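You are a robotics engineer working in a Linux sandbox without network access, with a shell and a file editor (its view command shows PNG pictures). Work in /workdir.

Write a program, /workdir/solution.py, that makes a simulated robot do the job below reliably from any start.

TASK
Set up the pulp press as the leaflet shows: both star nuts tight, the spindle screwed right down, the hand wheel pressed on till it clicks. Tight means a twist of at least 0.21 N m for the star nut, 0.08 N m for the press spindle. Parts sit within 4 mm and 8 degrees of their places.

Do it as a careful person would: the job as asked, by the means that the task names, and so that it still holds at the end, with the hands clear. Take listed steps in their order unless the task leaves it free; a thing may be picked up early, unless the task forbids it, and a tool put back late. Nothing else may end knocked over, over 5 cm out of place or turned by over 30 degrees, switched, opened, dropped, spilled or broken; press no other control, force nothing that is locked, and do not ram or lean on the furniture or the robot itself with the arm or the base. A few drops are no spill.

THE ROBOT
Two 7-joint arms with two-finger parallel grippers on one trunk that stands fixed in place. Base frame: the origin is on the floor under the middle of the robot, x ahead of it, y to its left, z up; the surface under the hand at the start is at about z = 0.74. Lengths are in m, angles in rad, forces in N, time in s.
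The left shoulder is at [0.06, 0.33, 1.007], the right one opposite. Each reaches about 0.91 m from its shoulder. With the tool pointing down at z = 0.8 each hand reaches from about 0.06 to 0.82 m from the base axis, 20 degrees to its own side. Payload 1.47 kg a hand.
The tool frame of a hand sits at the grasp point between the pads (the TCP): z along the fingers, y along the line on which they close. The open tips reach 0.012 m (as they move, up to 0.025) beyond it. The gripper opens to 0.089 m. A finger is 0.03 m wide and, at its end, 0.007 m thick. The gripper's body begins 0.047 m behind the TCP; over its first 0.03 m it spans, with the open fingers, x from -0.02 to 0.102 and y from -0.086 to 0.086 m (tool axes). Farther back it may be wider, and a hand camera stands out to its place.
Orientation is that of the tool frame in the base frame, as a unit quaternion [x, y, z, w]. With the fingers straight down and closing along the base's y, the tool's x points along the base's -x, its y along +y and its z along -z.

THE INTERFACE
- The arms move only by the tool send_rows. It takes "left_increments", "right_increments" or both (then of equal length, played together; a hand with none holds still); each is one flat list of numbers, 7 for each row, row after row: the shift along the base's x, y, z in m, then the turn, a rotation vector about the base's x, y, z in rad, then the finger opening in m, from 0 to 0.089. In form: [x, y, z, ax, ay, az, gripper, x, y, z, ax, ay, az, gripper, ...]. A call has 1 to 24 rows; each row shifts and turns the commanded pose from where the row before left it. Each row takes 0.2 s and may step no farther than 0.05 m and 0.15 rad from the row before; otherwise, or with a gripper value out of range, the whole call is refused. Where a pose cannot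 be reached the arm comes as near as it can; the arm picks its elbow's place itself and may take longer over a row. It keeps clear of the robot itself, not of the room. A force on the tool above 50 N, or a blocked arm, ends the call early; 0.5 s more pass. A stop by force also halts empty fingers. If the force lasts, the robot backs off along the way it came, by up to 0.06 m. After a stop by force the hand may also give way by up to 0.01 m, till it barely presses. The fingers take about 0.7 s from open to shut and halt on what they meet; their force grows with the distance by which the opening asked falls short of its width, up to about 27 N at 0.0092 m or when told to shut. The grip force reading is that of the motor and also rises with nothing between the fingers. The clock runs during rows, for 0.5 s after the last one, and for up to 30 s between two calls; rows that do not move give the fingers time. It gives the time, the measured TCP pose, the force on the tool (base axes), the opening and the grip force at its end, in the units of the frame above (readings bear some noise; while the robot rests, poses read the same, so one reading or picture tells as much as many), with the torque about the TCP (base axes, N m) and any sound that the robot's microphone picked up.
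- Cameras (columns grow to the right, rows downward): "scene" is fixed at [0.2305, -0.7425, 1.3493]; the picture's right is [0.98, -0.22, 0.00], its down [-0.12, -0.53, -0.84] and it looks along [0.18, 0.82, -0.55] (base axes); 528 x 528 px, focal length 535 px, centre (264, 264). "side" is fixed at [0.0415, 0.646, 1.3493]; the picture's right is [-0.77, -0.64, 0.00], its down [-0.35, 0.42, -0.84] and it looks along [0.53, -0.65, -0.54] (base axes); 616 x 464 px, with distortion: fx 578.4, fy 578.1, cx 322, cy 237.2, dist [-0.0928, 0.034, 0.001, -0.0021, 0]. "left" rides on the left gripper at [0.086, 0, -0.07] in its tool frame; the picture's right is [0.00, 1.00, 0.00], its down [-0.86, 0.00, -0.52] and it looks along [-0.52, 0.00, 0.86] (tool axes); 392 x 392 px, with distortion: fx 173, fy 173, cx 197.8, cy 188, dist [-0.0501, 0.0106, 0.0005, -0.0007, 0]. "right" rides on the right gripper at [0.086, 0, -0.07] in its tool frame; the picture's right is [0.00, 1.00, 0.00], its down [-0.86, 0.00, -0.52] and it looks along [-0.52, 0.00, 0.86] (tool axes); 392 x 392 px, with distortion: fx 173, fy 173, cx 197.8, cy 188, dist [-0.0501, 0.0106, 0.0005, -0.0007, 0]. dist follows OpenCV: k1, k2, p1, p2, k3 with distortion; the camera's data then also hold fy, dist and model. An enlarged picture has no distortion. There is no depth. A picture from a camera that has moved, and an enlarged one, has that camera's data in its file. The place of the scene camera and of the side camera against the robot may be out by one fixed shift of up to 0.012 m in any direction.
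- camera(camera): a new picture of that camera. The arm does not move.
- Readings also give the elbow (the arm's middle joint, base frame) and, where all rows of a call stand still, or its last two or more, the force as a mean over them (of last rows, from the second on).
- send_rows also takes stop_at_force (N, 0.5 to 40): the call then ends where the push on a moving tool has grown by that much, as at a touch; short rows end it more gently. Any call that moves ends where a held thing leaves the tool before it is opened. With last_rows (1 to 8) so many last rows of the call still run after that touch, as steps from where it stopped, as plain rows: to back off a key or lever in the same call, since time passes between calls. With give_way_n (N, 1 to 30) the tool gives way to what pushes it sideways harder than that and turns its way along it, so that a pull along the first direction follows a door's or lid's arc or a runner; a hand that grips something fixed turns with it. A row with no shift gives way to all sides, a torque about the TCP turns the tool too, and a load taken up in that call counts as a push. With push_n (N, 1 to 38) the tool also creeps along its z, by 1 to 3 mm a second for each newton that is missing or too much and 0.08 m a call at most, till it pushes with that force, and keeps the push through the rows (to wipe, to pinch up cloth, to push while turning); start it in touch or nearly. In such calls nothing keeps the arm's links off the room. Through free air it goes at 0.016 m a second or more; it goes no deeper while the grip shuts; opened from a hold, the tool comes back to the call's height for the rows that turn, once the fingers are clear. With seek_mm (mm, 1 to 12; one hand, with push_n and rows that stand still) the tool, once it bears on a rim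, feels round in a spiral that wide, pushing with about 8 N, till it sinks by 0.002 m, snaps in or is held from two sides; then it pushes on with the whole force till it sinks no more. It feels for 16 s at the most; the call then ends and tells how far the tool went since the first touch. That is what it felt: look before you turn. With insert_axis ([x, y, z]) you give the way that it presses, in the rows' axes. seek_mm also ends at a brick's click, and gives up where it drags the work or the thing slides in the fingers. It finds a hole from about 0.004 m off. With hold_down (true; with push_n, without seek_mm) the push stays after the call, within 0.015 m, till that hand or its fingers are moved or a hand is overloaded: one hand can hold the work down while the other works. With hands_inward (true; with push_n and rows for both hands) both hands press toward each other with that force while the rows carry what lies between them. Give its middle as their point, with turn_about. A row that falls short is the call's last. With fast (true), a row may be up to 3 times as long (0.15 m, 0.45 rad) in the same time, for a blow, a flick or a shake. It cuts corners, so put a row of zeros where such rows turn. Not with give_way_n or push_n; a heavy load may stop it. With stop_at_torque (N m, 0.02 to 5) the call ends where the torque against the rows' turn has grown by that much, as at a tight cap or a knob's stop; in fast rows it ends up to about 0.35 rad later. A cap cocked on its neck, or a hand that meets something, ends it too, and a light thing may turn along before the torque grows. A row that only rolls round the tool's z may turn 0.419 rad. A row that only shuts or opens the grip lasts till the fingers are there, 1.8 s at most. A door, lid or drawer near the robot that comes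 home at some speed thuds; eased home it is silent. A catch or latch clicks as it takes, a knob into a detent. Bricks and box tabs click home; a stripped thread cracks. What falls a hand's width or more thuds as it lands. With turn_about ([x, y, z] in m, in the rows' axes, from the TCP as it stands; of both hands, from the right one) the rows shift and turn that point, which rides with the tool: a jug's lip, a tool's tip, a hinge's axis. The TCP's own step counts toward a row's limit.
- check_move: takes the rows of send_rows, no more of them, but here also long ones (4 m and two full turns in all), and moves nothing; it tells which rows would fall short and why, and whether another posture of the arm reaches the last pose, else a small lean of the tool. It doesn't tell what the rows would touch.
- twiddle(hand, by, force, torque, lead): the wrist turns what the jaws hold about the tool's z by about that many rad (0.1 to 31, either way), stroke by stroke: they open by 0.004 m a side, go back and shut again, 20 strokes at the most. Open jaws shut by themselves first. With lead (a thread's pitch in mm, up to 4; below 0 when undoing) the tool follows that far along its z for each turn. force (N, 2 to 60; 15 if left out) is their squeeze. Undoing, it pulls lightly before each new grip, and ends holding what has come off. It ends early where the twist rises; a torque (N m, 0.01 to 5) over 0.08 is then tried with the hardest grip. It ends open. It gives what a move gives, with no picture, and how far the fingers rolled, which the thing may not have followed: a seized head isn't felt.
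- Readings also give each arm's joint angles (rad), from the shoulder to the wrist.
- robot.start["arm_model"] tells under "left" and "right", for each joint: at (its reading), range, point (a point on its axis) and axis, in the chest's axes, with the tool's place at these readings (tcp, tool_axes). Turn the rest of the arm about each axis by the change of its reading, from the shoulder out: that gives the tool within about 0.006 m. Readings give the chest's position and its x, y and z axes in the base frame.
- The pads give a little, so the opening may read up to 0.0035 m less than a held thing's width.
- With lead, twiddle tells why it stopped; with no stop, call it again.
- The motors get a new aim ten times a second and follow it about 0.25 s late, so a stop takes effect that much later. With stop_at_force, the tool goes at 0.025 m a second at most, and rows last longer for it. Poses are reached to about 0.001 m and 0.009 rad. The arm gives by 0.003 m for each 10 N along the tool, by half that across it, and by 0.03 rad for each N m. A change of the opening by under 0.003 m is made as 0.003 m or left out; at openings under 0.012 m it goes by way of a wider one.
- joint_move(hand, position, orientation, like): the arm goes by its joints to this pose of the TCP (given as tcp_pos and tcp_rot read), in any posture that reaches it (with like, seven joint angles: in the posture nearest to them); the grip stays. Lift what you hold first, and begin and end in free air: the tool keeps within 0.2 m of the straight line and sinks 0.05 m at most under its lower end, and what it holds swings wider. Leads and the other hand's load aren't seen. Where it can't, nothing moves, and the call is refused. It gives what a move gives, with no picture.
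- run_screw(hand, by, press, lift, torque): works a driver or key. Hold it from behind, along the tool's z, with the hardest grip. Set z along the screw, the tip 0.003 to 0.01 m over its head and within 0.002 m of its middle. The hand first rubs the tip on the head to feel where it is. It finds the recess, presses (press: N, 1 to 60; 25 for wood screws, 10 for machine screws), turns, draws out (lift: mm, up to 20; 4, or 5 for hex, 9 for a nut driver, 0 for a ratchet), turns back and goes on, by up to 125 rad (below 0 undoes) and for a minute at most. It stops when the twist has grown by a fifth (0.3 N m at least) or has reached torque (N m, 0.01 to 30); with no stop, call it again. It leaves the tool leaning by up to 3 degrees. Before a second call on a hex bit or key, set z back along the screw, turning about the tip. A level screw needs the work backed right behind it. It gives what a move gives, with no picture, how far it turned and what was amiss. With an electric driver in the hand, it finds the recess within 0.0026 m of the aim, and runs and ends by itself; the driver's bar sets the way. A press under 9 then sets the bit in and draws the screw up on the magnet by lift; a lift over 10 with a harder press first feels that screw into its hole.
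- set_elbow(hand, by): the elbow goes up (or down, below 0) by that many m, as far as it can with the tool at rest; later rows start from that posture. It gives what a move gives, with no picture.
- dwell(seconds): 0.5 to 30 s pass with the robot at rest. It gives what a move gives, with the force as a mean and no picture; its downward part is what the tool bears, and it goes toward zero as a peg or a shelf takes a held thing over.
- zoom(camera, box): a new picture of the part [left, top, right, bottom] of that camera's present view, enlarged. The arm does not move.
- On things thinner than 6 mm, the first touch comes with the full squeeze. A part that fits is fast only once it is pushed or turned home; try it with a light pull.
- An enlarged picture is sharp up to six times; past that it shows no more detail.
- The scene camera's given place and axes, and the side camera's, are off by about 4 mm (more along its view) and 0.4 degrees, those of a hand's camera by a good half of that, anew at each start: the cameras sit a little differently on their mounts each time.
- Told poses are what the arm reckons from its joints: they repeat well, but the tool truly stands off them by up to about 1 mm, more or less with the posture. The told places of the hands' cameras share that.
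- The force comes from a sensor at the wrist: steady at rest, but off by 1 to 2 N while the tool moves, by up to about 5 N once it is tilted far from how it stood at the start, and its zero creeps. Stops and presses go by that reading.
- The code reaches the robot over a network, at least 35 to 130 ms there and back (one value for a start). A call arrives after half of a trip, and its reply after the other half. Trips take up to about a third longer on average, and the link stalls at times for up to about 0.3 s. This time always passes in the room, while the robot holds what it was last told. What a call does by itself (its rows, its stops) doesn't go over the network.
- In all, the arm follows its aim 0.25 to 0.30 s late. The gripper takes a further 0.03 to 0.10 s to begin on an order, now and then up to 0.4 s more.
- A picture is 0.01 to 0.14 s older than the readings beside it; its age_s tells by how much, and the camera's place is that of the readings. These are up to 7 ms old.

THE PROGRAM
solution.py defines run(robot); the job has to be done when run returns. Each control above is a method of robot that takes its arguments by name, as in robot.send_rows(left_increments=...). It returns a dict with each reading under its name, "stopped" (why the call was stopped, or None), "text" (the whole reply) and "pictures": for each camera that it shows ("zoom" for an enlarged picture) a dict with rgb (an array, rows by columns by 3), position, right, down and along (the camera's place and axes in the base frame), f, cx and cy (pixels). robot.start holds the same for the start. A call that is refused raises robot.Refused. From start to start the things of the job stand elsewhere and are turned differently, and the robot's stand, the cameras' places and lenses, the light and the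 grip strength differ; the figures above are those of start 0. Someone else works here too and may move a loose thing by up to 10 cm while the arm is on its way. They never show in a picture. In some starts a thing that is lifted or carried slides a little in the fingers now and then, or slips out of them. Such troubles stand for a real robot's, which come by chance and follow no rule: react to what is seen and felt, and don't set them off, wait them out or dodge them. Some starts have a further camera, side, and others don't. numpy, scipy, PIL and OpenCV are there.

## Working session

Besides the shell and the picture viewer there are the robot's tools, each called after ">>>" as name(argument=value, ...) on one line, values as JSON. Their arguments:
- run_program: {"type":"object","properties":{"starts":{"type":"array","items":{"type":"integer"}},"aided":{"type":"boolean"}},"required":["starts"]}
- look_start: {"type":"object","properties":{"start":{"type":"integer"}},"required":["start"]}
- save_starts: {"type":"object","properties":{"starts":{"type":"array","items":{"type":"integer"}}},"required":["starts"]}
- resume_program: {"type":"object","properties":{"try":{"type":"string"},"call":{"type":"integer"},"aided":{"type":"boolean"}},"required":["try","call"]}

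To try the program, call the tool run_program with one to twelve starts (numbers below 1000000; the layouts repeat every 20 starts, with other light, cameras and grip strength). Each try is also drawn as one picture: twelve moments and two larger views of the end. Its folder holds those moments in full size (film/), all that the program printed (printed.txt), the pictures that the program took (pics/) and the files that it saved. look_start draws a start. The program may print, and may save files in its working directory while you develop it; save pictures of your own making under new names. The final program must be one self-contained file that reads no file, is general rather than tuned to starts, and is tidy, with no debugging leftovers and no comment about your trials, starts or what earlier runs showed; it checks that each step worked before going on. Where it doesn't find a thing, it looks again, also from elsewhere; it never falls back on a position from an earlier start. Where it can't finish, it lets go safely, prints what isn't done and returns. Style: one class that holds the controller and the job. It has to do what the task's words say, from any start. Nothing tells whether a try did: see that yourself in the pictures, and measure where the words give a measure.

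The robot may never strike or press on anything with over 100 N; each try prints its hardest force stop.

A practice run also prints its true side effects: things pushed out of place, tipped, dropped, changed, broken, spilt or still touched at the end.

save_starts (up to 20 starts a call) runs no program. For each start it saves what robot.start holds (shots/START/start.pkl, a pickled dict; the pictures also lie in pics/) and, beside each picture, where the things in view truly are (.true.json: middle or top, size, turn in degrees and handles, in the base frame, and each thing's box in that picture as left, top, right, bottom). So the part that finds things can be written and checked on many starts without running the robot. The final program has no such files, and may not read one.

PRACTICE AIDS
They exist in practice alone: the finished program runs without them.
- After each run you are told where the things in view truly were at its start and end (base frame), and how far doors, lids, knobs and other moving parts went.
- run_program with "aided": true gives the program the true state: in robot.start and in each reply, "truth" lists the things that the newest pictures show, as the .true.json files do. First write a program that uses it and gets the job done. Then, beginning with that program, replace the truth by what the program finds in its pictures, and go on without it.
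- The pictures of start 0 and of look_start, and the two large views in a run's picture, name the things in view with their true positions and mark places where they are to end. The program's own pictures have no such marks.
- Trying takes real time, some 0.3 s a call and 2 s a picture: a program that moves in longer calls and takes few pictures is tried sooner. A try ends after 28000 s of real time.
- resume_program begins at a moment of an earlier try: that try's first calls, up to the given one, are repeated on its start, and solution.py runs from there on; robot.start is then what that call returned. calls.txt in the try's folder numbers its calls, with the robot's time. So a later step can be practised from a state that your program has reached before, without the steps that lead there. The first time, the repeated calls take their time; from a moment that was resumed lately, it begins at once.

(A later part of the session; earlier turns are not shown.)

View /workdir/dev/a.png

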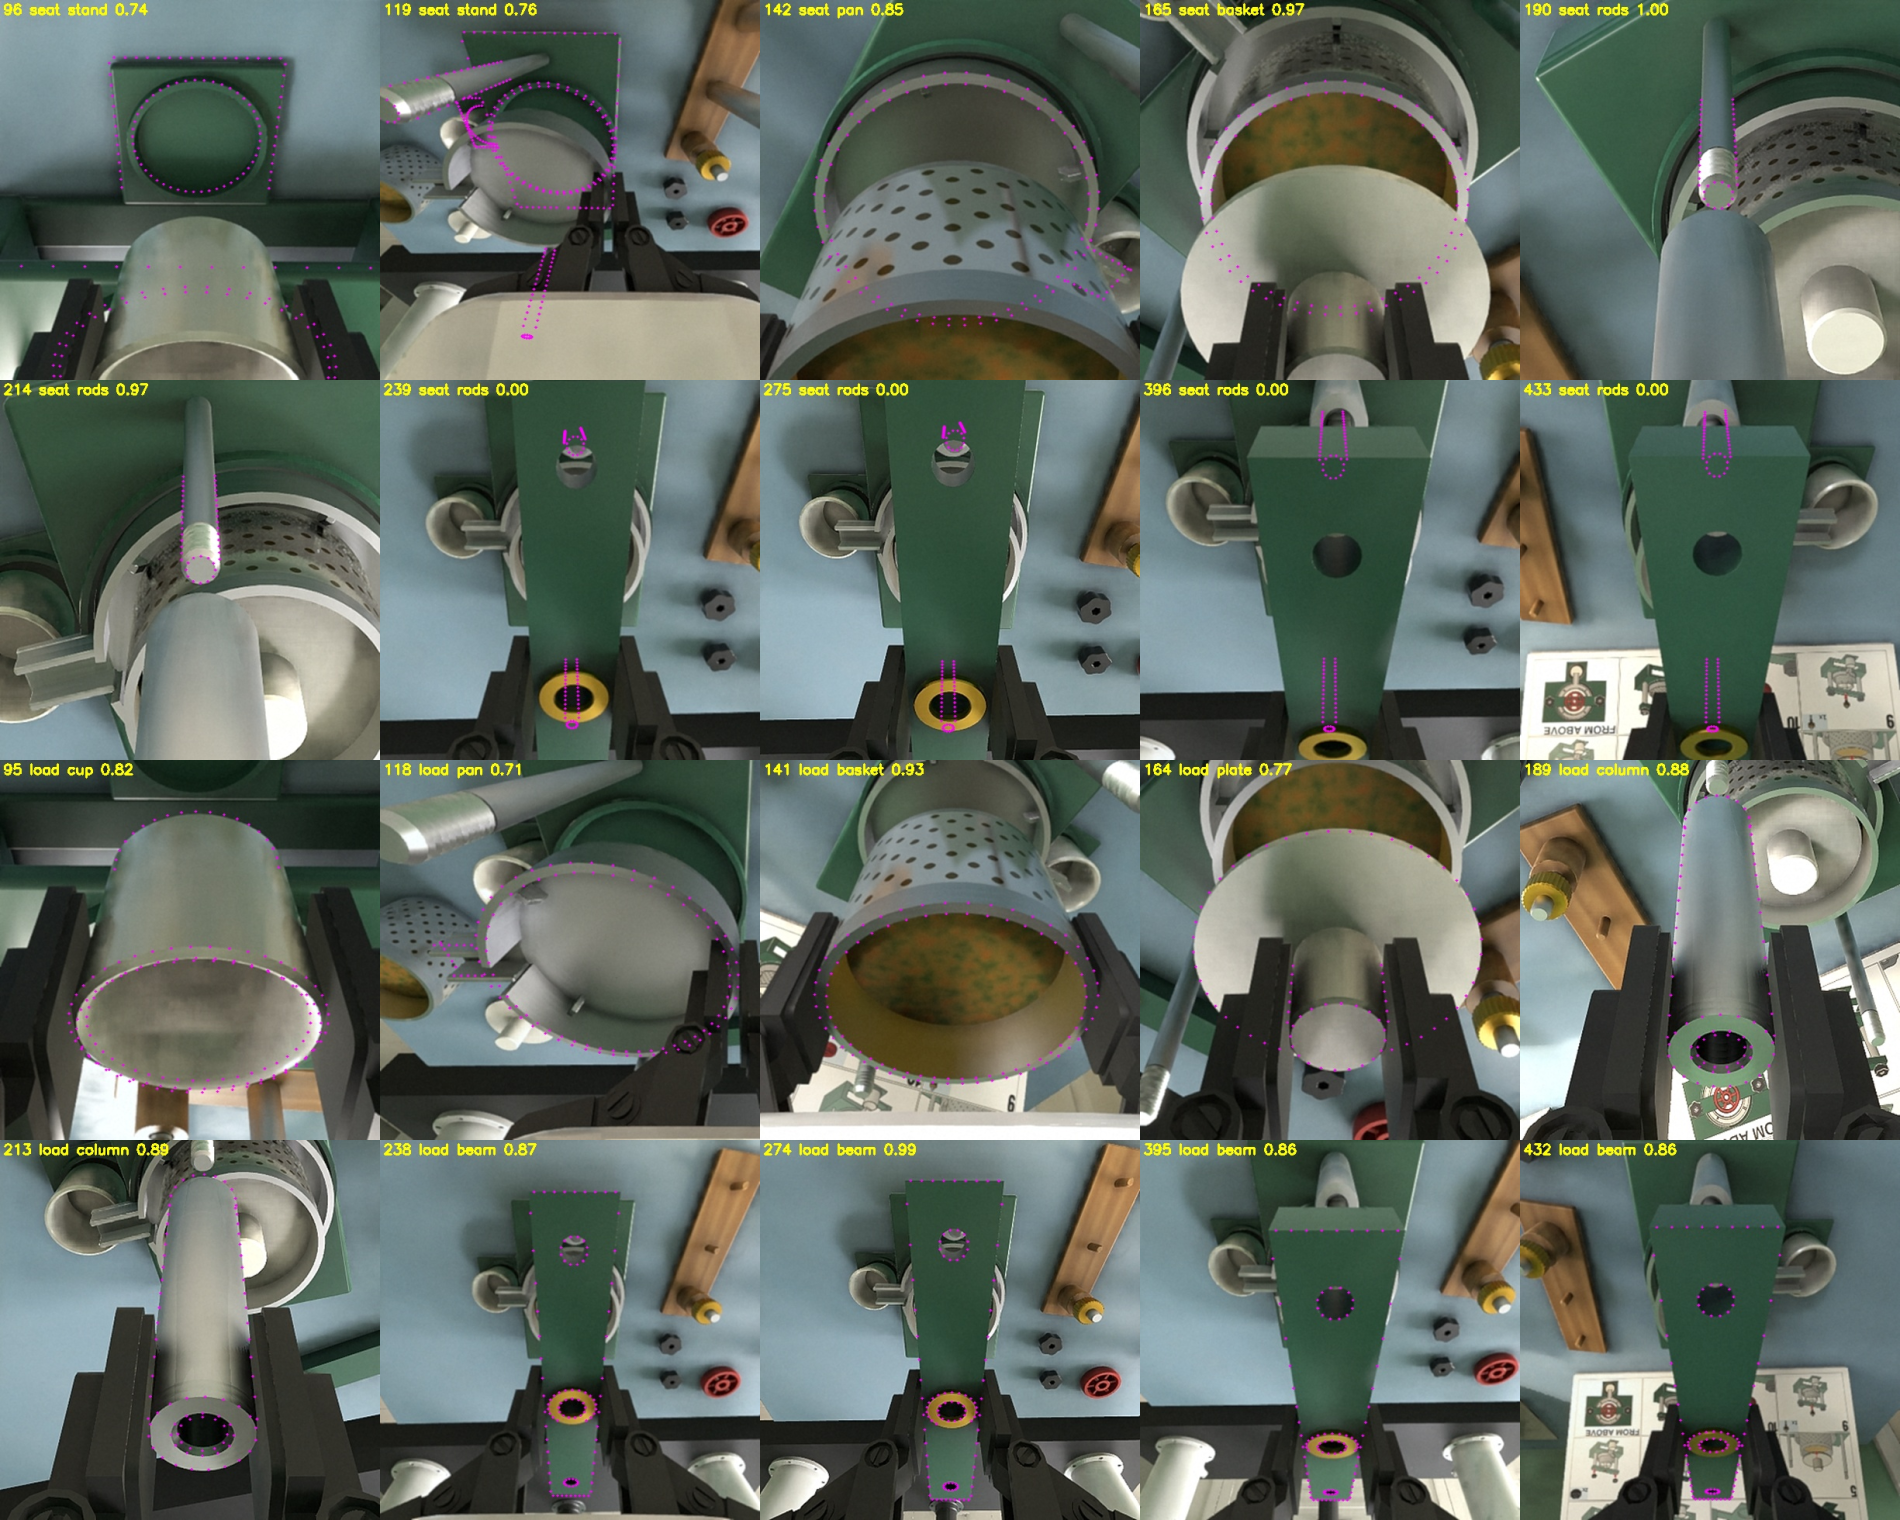

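```bash
cd /workdir; wc -l src/*.py dev/tail.py; cat src/a_shapes.py src/b0_head.py
```

```text
  318 src/a_shapes.py
   35 src/b0_head.py
  254 src/b_vision.py
  278 src/c_arm.py
  417 src/d_job.py
    4 src/z_tail.py
   84 dev/tail.py
 1390 total
"""Sets up the pulp press with two arms, guided by the hand cameras and by touch.

The order is the leaflet's: cup, pan, basket, plate, two columns, beam, two star nuts,
spindle, hand wheel. Poses are 4 x 4 matrices in the base frame; lengths are in metres.
"""
import re
from collections import namedtuple
from types import SimpleNamespace

import cv2
import numpy as np
from numpy.linalg import inv, norm
from scipy.spatial import cKDTree
from scipy.spatial.transform import Rotation

TABLE = 0.74
HANDS = ('left', 'right')
SIDE = {'left': 1, 'right': -1}
WIDE_OPEN = 0.089
TURN = 2 * np.pi
MAP_CORNER, MAP_CELL, MAP_SIZE = np.array([0.15, -0.6]), 0.008, (100, 150)
WORK_AREA = (0.2, -0.55), (0.9, 0.55)


# ---------------------------------------------------------------- poses and solids

def pose(place=(0, 0, 0), turn=(0, 0, 0)):
    matrix = np.eye(4)
    matrix[:3, :3] = Rotation.from_rotvec(turn).as_matrix()
    matrix[:3, 3] = place
    return matrix


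def spin(yaw, place=(0, 0, 0)):
    return pose(place, (0, 0, yaw))


def shifted(matrix, by):
    return pose(by) @ matrix


def apply(matrix, points):
    return np.asarray(points) @ matrix[:3, :3].T + matrix[:3, 3]


def turn_between(start, end):
    return Rotation.from_matrix(end[..., :3, :3] @ np.swapaxes(start[..., :3, :3], -1, -2)).as_rotvec()


def yaw_of(matrix):
    return np.arctan2(-matrix[..., 0, 1], matrix[..., 1, 1])


def lean_of(matrix):
    return np.arccos(np.clip(abs(matrix[2, 2]), 0, 1))


def wrapped(angle, period=TURN):
    return (angle + period / 2) % period - period / 2


def grid(*axes):
    return np.stack(np.meshgrid(*axes, indexing='ij'), -1).reshape(-1, len(axes))


DOWN = pose(turn=(0, np.pi, 0))
Solid = namedtuple('Solid', 'middle half round')


def drum(radius, low, high, x=0.0, y=0.0):
    return Solid(np.array([x, y, (low + high) / 2]), np.array([radius, radius, (high - low) / 2]), True)


def block(*limits):
    ends = np.sort(np.reshape(limits, (3, 2)), axis=1)
    return Solid(ends.mean(1), (ends[:, 1] - ends[:, 0]) / 2, False)


def skin(solid, spacing=0.005):
    """Points all over the surface of a solid."""
    spacing = max(spacing, solid.half.max() / 20)
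    points = grid(*[np.linspace(-h, h, int(2 * h / spacing) + 2) for h in solid.half])
    points = points[(np.abs(points) > solid.half - 1e-9).any(1)]
    if solid.round:
        flat = points[:, :2]
        flat *= np.abs(flat).max(1, keepdims=True) / (norm(flat, axis=1, keepdims=True) + 1e-12)
    return points + solid.middle


def hidden(points, eye, solids):
    """Which points a solid hides from the eye."""
    covered = np.zeros(len(points), bool)
    ray = eye - points + 1e-9
    for solid in solids:
        start, half = points - solid.middle, solid.half - 0.0003
        ends = np.sort([(-half - start) / ray, (half - start) / ray], axis=0)
        enter, leave = np.maximum(ends[0].max(1), 0), np.minimum(ends[1].min(1), 1)
        hit = enter < leave
        if solid.round:
            nearest = -(start * ray)[:, :2].sum(1) / (ray * ray)[:, :2].sum(1)
            nearest = np.minimum(np.maximum(nearest, enter), leave)
            hit &= norm((start + nearest[:, None] * ray)[:, :2], axis=1) < half[0]
        covered |= hit
    return covered


def tip_of(opening):
    """How far the finger tips reach beyond the TCP."""
    return np.sqrt(0.055 ** 2 - (opening / 2 - 0.009) ** 2) - 0.030


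def gripper(opening):
    """The gripper's solids in the tool frame: the two pads first, the four behind the camera last."""
    tip, gap = tip_of(opening), opening / 2
    fingers = [block(-wide, wide, side * (gap + inner), side * (gap + outer), tip - back, tip - front)
               for wide, inner, outer, front, back in ((0.015, 0, 0.007, 0, 0.040),
                                                       (0.015, 0.007, 0.015, 0.011, 0.045),
                                                       (0.018, 0.004, 0.028, 0.040, 0.060))
               for side in (1, -1)]
    knuckle = max(gap + 0.041, 0.066)
    return fingers + [block(-0.020, 0.020, -knuckle, knuckle, -0.105, -0.040),
                      block(-0.038, 0.038, -0.052, 0.052, -0.170, -0.062),
                      block(0.065, 0.105, -0.018, 0.018, -0.095, -0.047),
                      block(0.030, 0.085, -0.010, 0.010, -0.140, -0.080),
                      block(-0.066, -0.030, -0.022, 0.022, -0.135, -0.080),
                      block(-0.055, 0.055, -0.055, 0.055, -0.300, -0.150)]


HAND_POINTS = np.concatenate([skin(solid, 0.02) for solid in gripper(0.04)])


# ---------------------------------------------------------------- what the things look like
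# An edge is an array of (point, direction) pairs in the thing's own frame.

def curve(points):
    steps = np.diff(points, axis=0)
    return np.stack([points[:-1] + steps / 2, steps / norm(steps, axis=1, keepdims=True)], 1)


def ring(radius, z, x=0.0, y=0.0, lobe=0.0):
    count = 48 if lobe else int(np.clip(radius * 2000, 12, 48))
    angle = np.linspace(0, TURN, count + 1)
    reach = radius / np.cos(np.pi / count) + lobe * np.cos(6 * angle)
    return curve(np.column_stack([x + reach * np.cos(angle), y + reach * np.sin(angle), z + 0 * angle]))


def line(start, end):
    length = norm(np.subtract(end, start))
    return curve(np.linspace(start, end, int(np.clip(length / 0.003, 3, 16)) + 1))


def frame(x0, x1, y0, y1, z):
    corners = [(x0, y0, z), (x1, y0, z), (x1, y1, z), (x0, y1, z)]
    return np.concatenate([line(corners[i - 1], corners[i]) for i in range(4)])


def dots(radius, z, x=0.0, y=0.0):
    angle = np.arange(8) * TURN / 8 + 0.2
    return np.column_stack([x + radius * np.cos(angle), y + radius * np.sin(angle), z + 0 * angle])


def shape(solids, edges, colours, period=0.0, rests=(np.eye(4),), flanks=(), hollow=0.0):
    """period: the turn after which it looks the same, 0 if round. rests: its poses on the table.
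    flanks: drums whose sides show as edges. colours: points by colour, the first at its heart.
    hollow: how deep the first solid is open from above."""
    skins = [skin(solid) for solid in solids]
    lid = (norm(skins[0][:, :2], axis=1) < solids[0].half[0] - 0.004) & (skins[0][:, 2] > hollow)
    skins[0][lid, 2] -= hollow
    return SimpleNamespace(solids=solids, edges=np.concatenate(edges), period=period, rests=rests,
                           flanks=flanks, skin=np.concatenate(skins),
                           colours=[(name, np.array(points, float)) for name, points in colours])


def lying(height, slope=0.0):
    return pose((0, 0, height), (np.pi / 2 + slope, 0, 0))


ROD = 0.073
ROD_TOP = 0.168
CUP_SEAT = -0.0857
COLLAR = 0.012
SPINDLE = [drum(0.0138, -0.006, 0.006), drum(0.006, 0.006, 0.020),
           drum(0.0058, -0.022, -0.006), drum(0.0045, -0.046, -0.022)]
COLUMN = [drum(0.0099, 0, 0.086)]
RODS = [drum(0.004, 0.05, ROD_TOP, x) for x in (ROD, -ROD)]
ROD_ENDS = [ring(0.003, ROD_TOP, x) for x in (ROD, -ROD)]
ROD_FLANKS = [drum(0.004, 0.11, 0.165, x) for x in (ROD, -ROD)]
SHAPES = {
    'stand': shape(
        [block(-0.09, 0.09, -0.058, 0.058, 0, 0.0488), block(-0.031, 0.031, -0.116, -0.058, 0, 0.005)] + RODS,
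        [frame(-0.0895, 0.0895, -0.0576, 0.0576, 0.0488), ring(0.0574, 0.058), ring(0.0548, 0.058),
         frame(-0.0306, 0.0306, -0.1154, -0.05, 0.005), ring(0.0239, 0.01, 0, CUP_SEAT)] + ROD_ENDS,
        [('green', dots(0.03, 0.05)), ('green', grid([-0.08, 0.08], [-0.048, -0.02, 0.02, 0.048], [0.05])),
         ('green', dots(0.018, 0.006, 0, CUP_SEAT))], TURN, flanks=ROD_FLANKS),
    'rods': shape(RODS, ROD_ENDS, [], TURN, flanks=ROD_FLANKS),
    'cup': shape(
        [drum(0.0195, 0, 0.02), drum(0.0222, 0.02, 0.04)],
        [ring(0.024, 0.0402), ring(0.0224, 0.0417), ring(0.0208, 0.04), ring(0.0196, 0)],
        [('plain', dots(0.012, 0.04)), ('white', dots(0.0224, 0.0417))]),
    'pan': shape(
        [drum(0.052, 0, 0.024), block(-0.01, 0.01, -0.082, -0.05, 0.002, 0.008)],
        [ring(0.0522, 0.0242), ring(0.0487, 0.0242), line((-0.009, -0.056, 0.012), (-0.009, -0.082, 0.012)),
         line((0.009, -0.056, 0.012), (0.009, -0.082, 0.012)), line((-0.009, -0.082, 0.008), (0.009, -0.082, 0.008))],
        [('plain', dots(0.025, 0.024)), ('plain', grid([-0.003, 0.003], [-0.066, -0.076], [0.009]))], TURN,
        hollow=0.02),
    'basket': shape(
        [drum(0.04, 0, 0.06)], [ring(0.0401, 0.06), ring(0.0369, 0.06)],
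        [('pulp', dots(0.015, 0.06)), ('plain', dots(0.0385, 0.06))], hollow=0.02),
    'plate': shape(
        [drum(0.036, 0, 0.004), drum(0.011, 0.004, 0.03)], [ring(0.0363, 0.004), ring(0.0101, 0.0298)],
        [('white', dots(0.005, 0.03)), ('white', dots(0.028, 0.004))], flanks=[drum(0.011, 0.006, 0.028)]),
    'column': shape(
        COLUMN, [ring(0.0096, 0.086), ring(0.0056, 0.086), ring(0.0044, 0.0858), ring(0.0099, 0)],
        [('plain', dots(0.0075, 0.086)), ('dark', dots(0.002, 0.086))],
        rests=[pose((0, 0, 0.01)), pose()], flanks=COLUMN),
    'beam': shape(
        [block(-0.09, 0.09, -0.014, 0.014, 0, 0.016), drum(0.012, 0.016, 0.019)],
        [frame(-0.09, 0.09, -0.014, 0.014, 0.016), ring(0.0119, 0.0185), ring(0.0066, 0.019),
         ring(0.0046, 0.016, ROD), ring(0.0046, 0.016, -ROD)],
        [('gold', dots(0.0093, 0.019)),
         ('green', grid([-0.084, -0.055, -0.025, 0.025, 0.055, 0.084], [-0.008, 0.008], [0.016]))], np.pi),
    'nut': shape(
        [drum(0.0147, 0, 0.018)],
        [ring(0.0148, 0.018, lobe=0.0011), ring(0.0042, 0.018)],
        [('black', dots(0.009, 0.018))], TURN / 6),
    'spindle': shape(
        SPINDLE, [ring(0.0135, 0.006), ring(0.0135, -0.006), ring(0.0048, 0.02), ring(0.0035, -0.046)],
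        [('gold', np.vstack([dots(0.0138, 0), dots(0.01, 0.006)]))], flanks=SPINDLE,
        rests=[pose((0, 0, 0.056)), lying(0.0145, -0.22), lying(0.014, 0.02), lying(0.0245, -0.22)]),
    'wheel': shape(
        [drum(0.0285, 0, 0.015)], [ring(radius, 0.015) for radius in (0.0062, 0.011, 0.0235, 0.0276)],
        [('red', dots(0.0086, 0.015)), ('red', dots(0.0255, 0.015))]),
    'peg board': shape(
        [block(-0.026, 0.026, -0.088, 0.088, 0, 0.01), drum(0.015, 0.01, 0.04, 0, -0.06),
         drum(0.004, 0.01, 0.032), drum(0.004, 0.01, 0.032, 0, 0.06)],
        [frame(-0.026, 0.026, -0.088, 0.088, 0.0095), ring(0.015, 0.04, 0, -0.06), ring(0.0067, 0.04, 0, -0.06)],
        [('wood', grid([-0.019, 0.019], [-0.02, 0.02], [0.01])),
         ('wood', grid([-0.019, 0.019], [-0.08, -0.04, 0.04, 0.08], [0.01]))], TURN),
    'bottle': shape(
        [drum(0.0245, 0, 0.064), drum(0.014, 0.064, 0.08)], [ring(0.0125, 0.08), ring(0.0098, 0.08)],
        [('white', dots(0.0112, 0.08))]),
}

# Colours as log(red / green), log(blue / green) and log brightness, each less the table's,
# and how far each of these may stray.
COLOURS = {
    'table': ((0.01, 0, 0), (0.04, 0.03, 0.3)),
    'green': ((-0.2, -0.25, -0.4), (0.1, 0.05, 0.35)),
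    'plain': ((0.13, -0.14, 0), (0.045, 0.05, 0.4)),
    'white': ((0.16, -0.11, 0.55), (0.04, 0.04, 0.3)),
    'black': ((0.13, -0.09, -0.7), (0.04, 0.04, 0.25)),
    'dark': ((0.18, -0.18, -1.1), (0.1, 0.15, 0.45)),
    'gold': ((0.33, -0.8, -0.2), (0.08, 0.25, 0.6)),
    'pulp': ((0.33, -0.71, -0.55), (0.08, 0.08, 0.4)),
    'wood': ((0.43, -0.45, -0.3), (0.05, 0.06, 0.3)),
    'red': ((1.07, -0.18, -0.45), (0.2, 0.06, 0.35)),
}


# How a part is taken: its width, how far above its foot the pads reach down, and the places and
# directions on it (x, y, yaw) where the fingers may close.
Hold = namedtuple('Hold', 'width reach sites')
TILTS = 0, 0.15, -0.15, 0.3, -0.3, 0.45, -0.45, 0.6, -0.6
ALL_ROUND = grid([0], [0], np.arange(24) * TURN / 24)
HOLDS = {
    'cup': Hold(0.0473, 0.016, ALL_ROUND),
    'pan': Hold(0.0047, 0.0105, [(-0.0505 * np.sin(angle), 0.0505 * np.cos(angle), angle + flip)
                                 for angle in np.linspace(-0.4, 0.4, 5) for flip in (0, np.pi)]),
    'basket': Hold(0.0797, 0.033, ALL_ROUND),
    'plate': Hold(0.022, 0.013, ALL_ROUND),
    'column': Hold(0.0188, 0.066, ALL_ROUND),
    'beam': Hold(0.0279, 0.003, grid([0], [0], [0, np.pi])),
    'nut': Hold(0.031, 0.003, ALL_ROUND[::2]),
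    'spindle': Hold(0.0276, -0.007, ALL_ROUND),
    'wheel': Hold(0.0577, 0.003, ALL_ROUND),
}

# A step of the leaflet: the part, the thing it goes onto, its seat in that thing's frame, the
# height over the seat at which the two can first touch, and the height from which both are seen.
Step = namedtuple('Step', 'kind host seat entry sight')
STEPS = [
    Step('cup', 'stand', (0, CUP_SEAT, 0.005), 0.045, 0.07),
    Step('pan', 'stand', (0, 0, 0.05), 0.008, 0.05),
    Step('basket', 'pan', (0, 0, 0.004), 0.02, 0.06),
    Step('plate', 'basket', (0, 0, 0.04), 0.02, 0.06),
    Step('column', 'rods', (ROD, 0, 0.05), 0.118, 0.146),
    Step('column', 'rods', (-ROD, 0, 0.05), 0.118, 0.146),
    Step('beam', 'rods', (0, 0, 0.136), 0.032, 0.062),
    Step('nut', 'rods', (ROD, 0, 0.159), 0.009, 0.04),
    Step('nut', 'rods', (-ROD, 0, 0.159), 0.009, 0.04),
    Step('spindle', 'beam', (0, 0, 0.045), 0.02, 0.05),
    Step('wheel', 'spindle', (0, 0, 0.009), 0.011, 0.07),
]

# A thread: how far the part goes down, and how far for each rad; the angle that it surely runs
# free; the twist that ends a stroke, the one that means tight and the one not to pass; the small
# steps and the whole angle of a tightening stroke, and how many of these have to be felt tight.
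Thread = namedtuple('Thread', 'travel lead free touch tight most nudge sweep proofs')
THREADS = {
    'nut': Thread(0.007, 0.00125 / TURN, np.inf, 0.15, 0.23, 0.45, 0.07, 0.7, 3),
    'spindle': Thread(0.010, 0.0017 / TURN, 22, 0.06, 0.11, 0.12, 0.03, 0.5, 1),
}

# The things to find at the start and how many of each, the most striking first.
STOCK = {'basket': 1, 'wheel': 1, 'pan': 1, 'plate': 1, 'peg board': 1, 'beam': 1, 'cup': 1,
         'bottle': 6, 'column': 2, 'nut': 2, 'spindle': 1}


class Setback(Exception):
    """A step did not go as it should."""


def thing(kind, place, quality=1.0):
    return SimpleNamespace(kind=kind, shape=SHAPES[kind], pose=place, quality=quality, placed=False)


def surface(item):
    return apply(item.pose, item.shape.skin)


class PressJob:
    """The controller of both arms and the job that they do."""

    def __init__(self, robot):
        self.robot = robot
        self.now = start = robot.start
        self.opening = dict.fromkeys(HANDS, WIDE_OPEN)
        self.camera_error = {hand: np.zeros(6) for hand in HANDS}
        self.table_colour = {}
        self.clutter = np.zeros(MAP_SIZE)
        self.things = []
        self.ghosts = []
        self.shunned = []
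        self.parked = set()
        self.load = None
        self.clicked = False
        self.arm, self.optics = {}, {}
        chest = pose(start['chest position'])
        chest[:3, :3] = np.transpose(start['chest axes'])
        for hand in HANDS:
            model, picture = start['arm_model'][hand], start['pictures'][hand]
            tool = pose(model['tcp'])
            tool[:3, :3] = np.transpose(model['tool_axes'])
            axes = np.array(model['axis']) @ chest[:3, :3].T
            limits = np.array(model['range']) + np.outer([0.1, 0.1, 0.1, 0.1, 0.2, 0.1, 0.25], [1, -1])
            limits[3, 0] = 0.65
            self.arm[hand] = SimpleNamespace(at=np.array(model['at']), limits=limits, tool=chest @ tool,
                                             axes=axes / norm(axes, axis=1, keepdims=True),
                                             points=apply(chest, model['point']))
            self.optics[hand] = SimpleNamespace(mount=inv(self.tool(hand)) @ self.camera_pose(picture),
                                                focal=picture['f'], size=min(picture['rgb'].shape[:2]),
                                                centre=np.array([picture['cx'], picture['cy']]))
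```

```bash
cd /workdir; cat src/b_vision.py
```

```text
    # ------------------------------------------------------------ seeing

    def make_view(self, hand, rgb, camera, focal, centre, tool, opening):
        """A picture with its geometry, and a coarse copy with colours and edge directions."""
        image = np.log(cv2.GaussianBlur(rgb.astype(np.float32), (0, 0), 0.7) + 12)
        lens = np.array([[focal, 0, centre[0]], [0, focal, centre[1]], [0, 0, 1]])
        scale = min(1.0, 900 * (camera[2, 3] - TABLE - 0.03) / focal)
        small = cv2.resize(image, None, fx=scale, fy=scale, interpolation=cv2.INTER_AREA)
        along_u, along_v = (cv2.Sobel(small, cv2.CV_32F, *order) / 8 for order in ((1, 0), (0, 1)))
        strength = np.sqrt((along_u ** 2 + along_v ** 2).sum(2))
        angle = np.arctan2(2 * (along_u * along_v).sum(2), (along_u ** 2 - along_v ** 2).sum(2))
        strength = strength ** 2 / (strength ** 2 + 0.05 ** 2)
        ridges = [cv2.blur(cv2.dilate(strength * np.maximum(-np.cos(angle - step * TURN / 12), 0) ** 2,
                                      np.ones((3, 3))), (3, 3)) for step in range(12)]
        return SimpleNamespace(hand=hand, image=image, camera=camera, lens=lens, tool=tool, opening=opening,
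                               scale=scale, ridges=np.stack(ridges), tints={},
                               colour=np.dstack([small[..., 0] - small[..., 1], small[..., 2] - small[..., 1],
                                                 small.mean(2)]))

    def eye(self, view, error=None):
        """The camera's pose, corrected by what calibration has found."""
        error = self.camera_error[view.hand] if error is None else error
        return view.camera @ pose(error[:3], error[3:])

    def project(self, view, points, error=None):
        image = apply(inv(self.eye(view, error)), points) @ view.lens.T
        return image[..., :2] / np.maximum(image[..., 2:], 1e-3)

    def coarse_pixels(self, view, points):
        """Rows and columns in the coarse copy, and which of them lie in the picture."""
        pixels = self.project(view, points) * view.scale
        last = np.array(view.colour.shape[1::-1]) - 1
        column, row = np.moveaxis(np.clip(pixels, 0, last).astype(int), -1, 0)
        return row, column, ((pixels >= 0) & (pixels <= last)).all(-1)

    def tint(self, view, name):
        """How well each pixel of the coarse copy agrees with a colour."""
        if name not in view.tints:
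            middle, spread = COLOURS[name]
            stray = (view.colour - self.table_colour[view.hand] - middle) / spread
            view.tints[name] = 1 / (1 + ((stray ** 2).sum(2) / 4) ** 2)
        return view.tints[name]

    def learn_table_colour(self, hand, views):
        patch = grid(np.arange(0.4, 0.62, 0.005), np.arange(-0.3, 0.3, 0.005), [TABLE])
        samples = []
        for view in views:
            row, column, inside = self.coarse_pixels(view, patch)
            samples.append(view.colour[row[inside], column[inside]])
        samples = np.concatenate(samples)
        blue = samples[:, 1] - samples[:, 0]
        self.table_colour[hand] = np.median(samples[blue > np.median(blue)], axis=0)

    @staticmethod
    def outline(form, eye):
        """The edges of a shape that show from an eye point given in its frame."""
        edges = [form.edges]
        for flank in form.flanks:
            towards, radius, half = (eye - flank.middle)[:2], flank.half[0], flank.half[2]
            if norm(towards) > 2 * radius:
                for side in (-1, 1):
                    angle = np.arctan2(towards[1], towards[0]) + side * np.arccos(radius / norm(towards))
                    middle = flank.middle + radius * np.array([np.cos(angle), np.sin(angle), 0])
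                    edges.append(line(middle - (0, 0, half), middle + (0, 0, half)))
        edges = np.concatenate(edges)
        return edges[~hidden(edges[:, 0], eye, form.solids)]

    def match(self, form, poses, views, heart_only=False):
        """How well the shape agrees with the pictures at each of many poses, from 0 to 1."""
        above = apply(inv(poses[0]), poses[0, :3, 3] + (0, 0, 0.5))
        edges = self.outline(form, above)
        edges = edges[::len(edges) // 60 + 1]
        turns, places = np.swapaxes(poses[:, :3, :3], 1, 2), poses[:, None, :3, 3]
        groups = form.colours[:1] if heart_only else form.colours
        total, seen = np.zeros((2, len(groups) + 1, len(poses)))
        for view in views:
            near = np.flatnonzero(self.coarse_pixels(view, places[:, 0])[2])
            for index, (name, points) in enumerate(groups):
                points = points[~hidden(points, above, form.solids)]
                row, column, inside = self.coarse_pixels(view, points @ turns[near] + places[near])
                total[index, near] += (self.tint(view, name)[row, column] * inside).mean(1)
                seen[index, near] += inside.mean(1)
            if not heart_only:
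                points = edges[:, 0] @ turns[near] + places[near]
                row, column, inside = self.coarse_pixels(view, points)
                way = self.project(view, points + 1e-3 * edges[:, 1] @ turns[near]) - self.project(view, points)
                step = np.round(np.arctan2(way[..., 1], way[..., 0]) * 12 / np.pi).astype(int) % 12
                total[-1, near] += (view.ridges[step, row, column] * inside).mean(1)
                seen[-1, near] += inside.mean(1)
        scores = total / np.maximum(seen, 0.8)
        return scores[0] if heart_only else scores[-1] * (0.1 + 0.9 * scores[:-1].mean(0))

    def trace(self, view, form, place, reach, error, screens):
        """Looks across each edge of a shape for the nearest edge in the picture."""
        eye = self.eye(view, error)[:3, 3]
        edges = self.outline(form, apply(inv(place), eye))
        points = apply(place, edges[:, 0])
        pixels = self.project(view, points, error)
        way = self.project(view, apply(place, edges[:, 0] + 1e-4 * edges[:, 1]), error) - pixels
        way /= norm(way, axis=1, keepdims=True) + 1e-12
        size = np.median(apply(inv(self.eye(view, error)), points)[:, 2]) / view.lens[0, 0]
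        reach = np.clip(reach / abs(size), 2, 30)
        keep = ((pixels > 3) & (pixels < np.array(view.image.shape[1::-1]) - 3)).all(1)
        for where, solids in [(view.tool, gripper(view.opening)[:-4])] + screens:
            keep &= ~hidden(apply(inv(where), points), apply(inv(where), eye), solids)
        if keep.sum() < 8:
            return None
        pixels, way = pixels[keep], way[keep]
        across = way[:, ::-1] * (1, -1)
        steps = np.arange(-reach - 1.5, reach + 1.6, 0.5)
        profile = 0
        for aside in (-1.5, 0, 1.5):
            spots = (pixels + aside * way - 0.5)[:, None] + across[:, None] * steps[:, None]
            profile += cv2.remap(view.image, spots.astype(np.float32), None, cv2.INTER_CUBIC,
                                 borderMode=cv2.BORDER_REPLICATE) / 3
        slope = norm(profile[:, 2:] - profile[:, :-2], axis=2)
        before, middle, after = slope[:, :-2], slope[:, 1:-1], slope[:, 2:]
        peaks = np.where((middle >= before) & (middle >= after), middle, 0)
        best = np.arange(len(pixels)), (np.sqrt(peaks) * np.exp(-(steps[2:-2] / reach) ** 2)).argmax(1)
        bend = np.minimum((before - 2 * middle + after)[best], -1e-6)
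        offset = steps[2:-2][best[1]] + np.clip(0.25 * (before - after)[best] / bend, -0.5, 0.5)
        return SimpleNamespace(view=view, points=edges[keep, 0], found=pixels + across * offset[:, None],
                               across=across * size, blur=max(0.0003, 0.6 * size),
                               weight=np.clip((peaks[best] - 0.015) / 0.05, 0, 1))

    def fit(self, item, views, slack, axes=np.eye(4), reach=0.003, screens=(), calibrate=False):
        """Fits a thing's edges to the pictures. slack says how far it may be off in each of three
        shifts and three turns about the given axes. Gives the thing as seen, with the share of its
        edges that were found. With calibrate, the camera's own error is fitted as well."""
        hand, turn = views[0].hand, axes[:3, :3]
        spread = np.concatenate([slack, np.array([2, 2, 4, 4, 4, 4]) * 1e-3 * calibrate])
        free, values = np.flatnonzero(spread), np.concatenate([np.zeros(6), self.camera_error[hand] * calibrate])

        def placed(guess):
            moved = pose(turn=turn @ guess[3:6]) @ shifted(item.pose, -item.pose[:3, 3])
            return shifted(moved, item.pose[:3, 3] + turn @ guess[:3])

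        def misses(guess, traces):
            return np.concatenate([((self.project(t.view, apply(placed(guess), t.points),
                                                  guess[6:] if calibrate else None) - t.found) * t.across).sum(1)
                                   for t in traces])

        for window in np.geomspace(reach * 1.2, 0.0008, 7):
            traces = [self.trace(view, item.shape, placed(values), window, values[6:] if calibrate else None,
                                 list(screens)) for view in views]
            traces = [t for t in traces if t]
            if not traces:
                return thing(item.kind, item.pose, 0.0)
            miss = misses(values, traces)
            weight = np.concatenate([t.weight for t in traces])
            blur = np.concatenate([np.full(len(t.weight), t.blur) for t in traces])
            slopes = np.column_stack([(misses(values + 1e-5 * np.eye(12)[i], traces) - miss) / 1e-5 for i in free])
            step, prior = np.zeros(len(free)), 1 / spread[free] ** 2
            for _ in range(8):
                trust = weight / (1 + ((miss + slopes @ step) / np.maximum(blur, window / 4)) ** 2)
                weighted = slopes.T * trust / (3 * blur) ** 2
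                step = -np.linalg.solve(weighted @ slopes + np.diag(prior), weighted @ miss + prior * values[free])
            values[free] += step
        quality = np.mean(weight * (np.abs(miss + slopes @ step) < 1.5 * blur)) * min(1, len(miss) / 30)
        if calibrate:
            self.camera_error[hand] = values[6:]
        return thing(item.kind, placed(values), quality)

    def search(self, kind, views, low, high, rests, count):
        """Rough poses at which a kind of thing may lie between two corners of the table, best first."""
        form = SHAPES[kind]
        cells = grid(np.arange(low[0], high[0], 0.003), np.arange(low[1], high[1], 0.003), [TABLE])
        found = []
        for rest in rests:
            period = TURN if lean_of(rest) > 0.5 else form.period
            rough = np.arange(0, period, TURN / 30) if period > 2 and kind != 'pan' else [0]
            fine = np.arange(0, period or 0.01, 0.05)
            heart = self.match(form, self.poses_at(cells, [0], rest), views, heart_only=True)
            order = np.argsort(-heart)[:30000 // len(rough)]
            likely = cells[order[heart[order] >= max(0.4 * heart.max(), 0.05)]]
            if not len(likely):
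                continue
            scores = self.match(form, self.poses_at(likely, rough, rest), views).reshape(len(likely), -1).max(1)
            for _ in range(count):
                if scores.max() > 0.15:
                    cell = likely[scores.argmax()]
                    scores[norm(likely - cell, axis=1) < 0.015] = 0
                    poses = self.poses_at(cell + grid(*[np.linspace(-0.003, 0.003, 5)] * 2, [0]), fine, rest)
                    near = self.match(form, poses, views)
                    found.append(thing(kind, poses[near.argmax()], near.max()))
        return sorted(found, key=lambda item: -item.quality)

    @staticmethod
    def poses_at(places, yaws, rest):
        poses = np.tile([spin(yaw) @ rest for yaw in yaws], (len(places), 1, 1, 1))
        poses[..., :3, 3] += places[:, None]
        return poses.reshape(-1, 4, 4)

    def screens(self, *apart):
        """The things that may hide others."""
        return [(item.pose, item.shape.solids) for item in self.things if not any(item is own for own in apart)]

    def shows(self, view, points, screens):
        """The share of the points that lie open in a picture."""
        clear = self.coarse_pixels(view, points)[2]
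        if clear.any():
            for where, solids in screens:
                clear &= ~hidden(apply(inv(where), points), apply(inv(where), self.eye(view)[:3, 3]), solids)
        return clear.mean()

    def confirm(self, guess, views, apart=None):
        """Fits a thing that rests on something, and rates it by both its edges and its colours."""
        loose = lean_of(guess.pose) > 0.5
        slack = (0.003, 0.003, 0.002, 0.1, 0.1, 0.1) if loose else (0.003, 0.003, 0, 0, 0, 0.1)
        screens = self.screens(apart)
        views = [view for view in views if self.shows(view, surface(guess)[::10], screens) > 0.6] or views
        seen = self.fit(guess, views, slack, screens=screens)
        seen.quality = np.sqrt(seen.quality * self.match(seen.shape, seen.pose[None], views)[0])
        return seen

    def taken(self, guess, apart):
        """Whether a supposed thing would be inside or over one that is known."""
        heart = apply(guess.pose, guess.shape.colours[0][1]).mean(0)
        for other in self.things:
            if other is not apart and (other.kind != 'peg board' or guess.kind not in ('column', 'spindle', 'nut')):
                if norm(surface(other)[:, :2] - heart[:2], axis=1).min() < 0.006:
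                    return True
        return any(ghost.kind == guess.kind and norm((ghost.pose - guess.pose)[:2, 3]) < 0.01 for ghost in self.ghosts)

    def find(self, kind, views, low, high, count=1, apart=None):
        """Things of a kind in the pictures that are not known ones, the surest first."""
        guesses = self.search(kind, views, low, high, SHAPES[kind].rests, 2 * count + 4)
        guesses = [guess for guess in guesses if not self.taken(guess, apart)][:2 * count + 6]
        found = []
        for seen in sorted((self.confirm(guess, views, apart) for guess in guesses), key=lambda item: -item.quality):
            if all(norm((seen.pose - other.pose)[:2, 3]) > 0.02 for other in found):
                found.append(seen)
        return found[:count]

    def map_clutter(self, views):
        """For each cell of the table, how high something unknown may stand there: the space through
        which the bare table was seen is free."""
        levels = np.arange(TABLE + 0.005, 1.0, 0.01)
        cells = grid(*[np.arange(size) for size in MAP_SIZE]) * MAP_CELL + MAP_CORNER
        space = np.column_stack([cells.repeat(len(levels), 0), np.tile(levels, len(cells))])
        free = np.zeros(len(space), bool)
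        for view in views:
            row, column, inside = self.coarse_pixels(view, space)
            bare = cv2.erode(self.tint(view, 'table').astype(np.float32), np.ones((3, 3))) > 0.5
            free |= inside & bare[row, column]
        height = 0.01 * np.cumprod(~free.reshape(len(cells), -1), axis=1).sum(1)
        known = cKDTree(np.concatenate([surface(item)[:, :2] for item in self.things]))
        height[known.query(cells, distance_upper_bound=0.015)[0] < 1] = 0
        self.clutter = height.reshape(MAP_SIZE)

    def clutter_at(self, points):
        cell = np.clip(np.round((points[..., :2] - MAP_CORNER) / MAP_CELL), 0, np.subtract(MAP_SIZE, 1)).astype(int)
        return self.clutter[cell[..., 0], cell[..., 1]]
```

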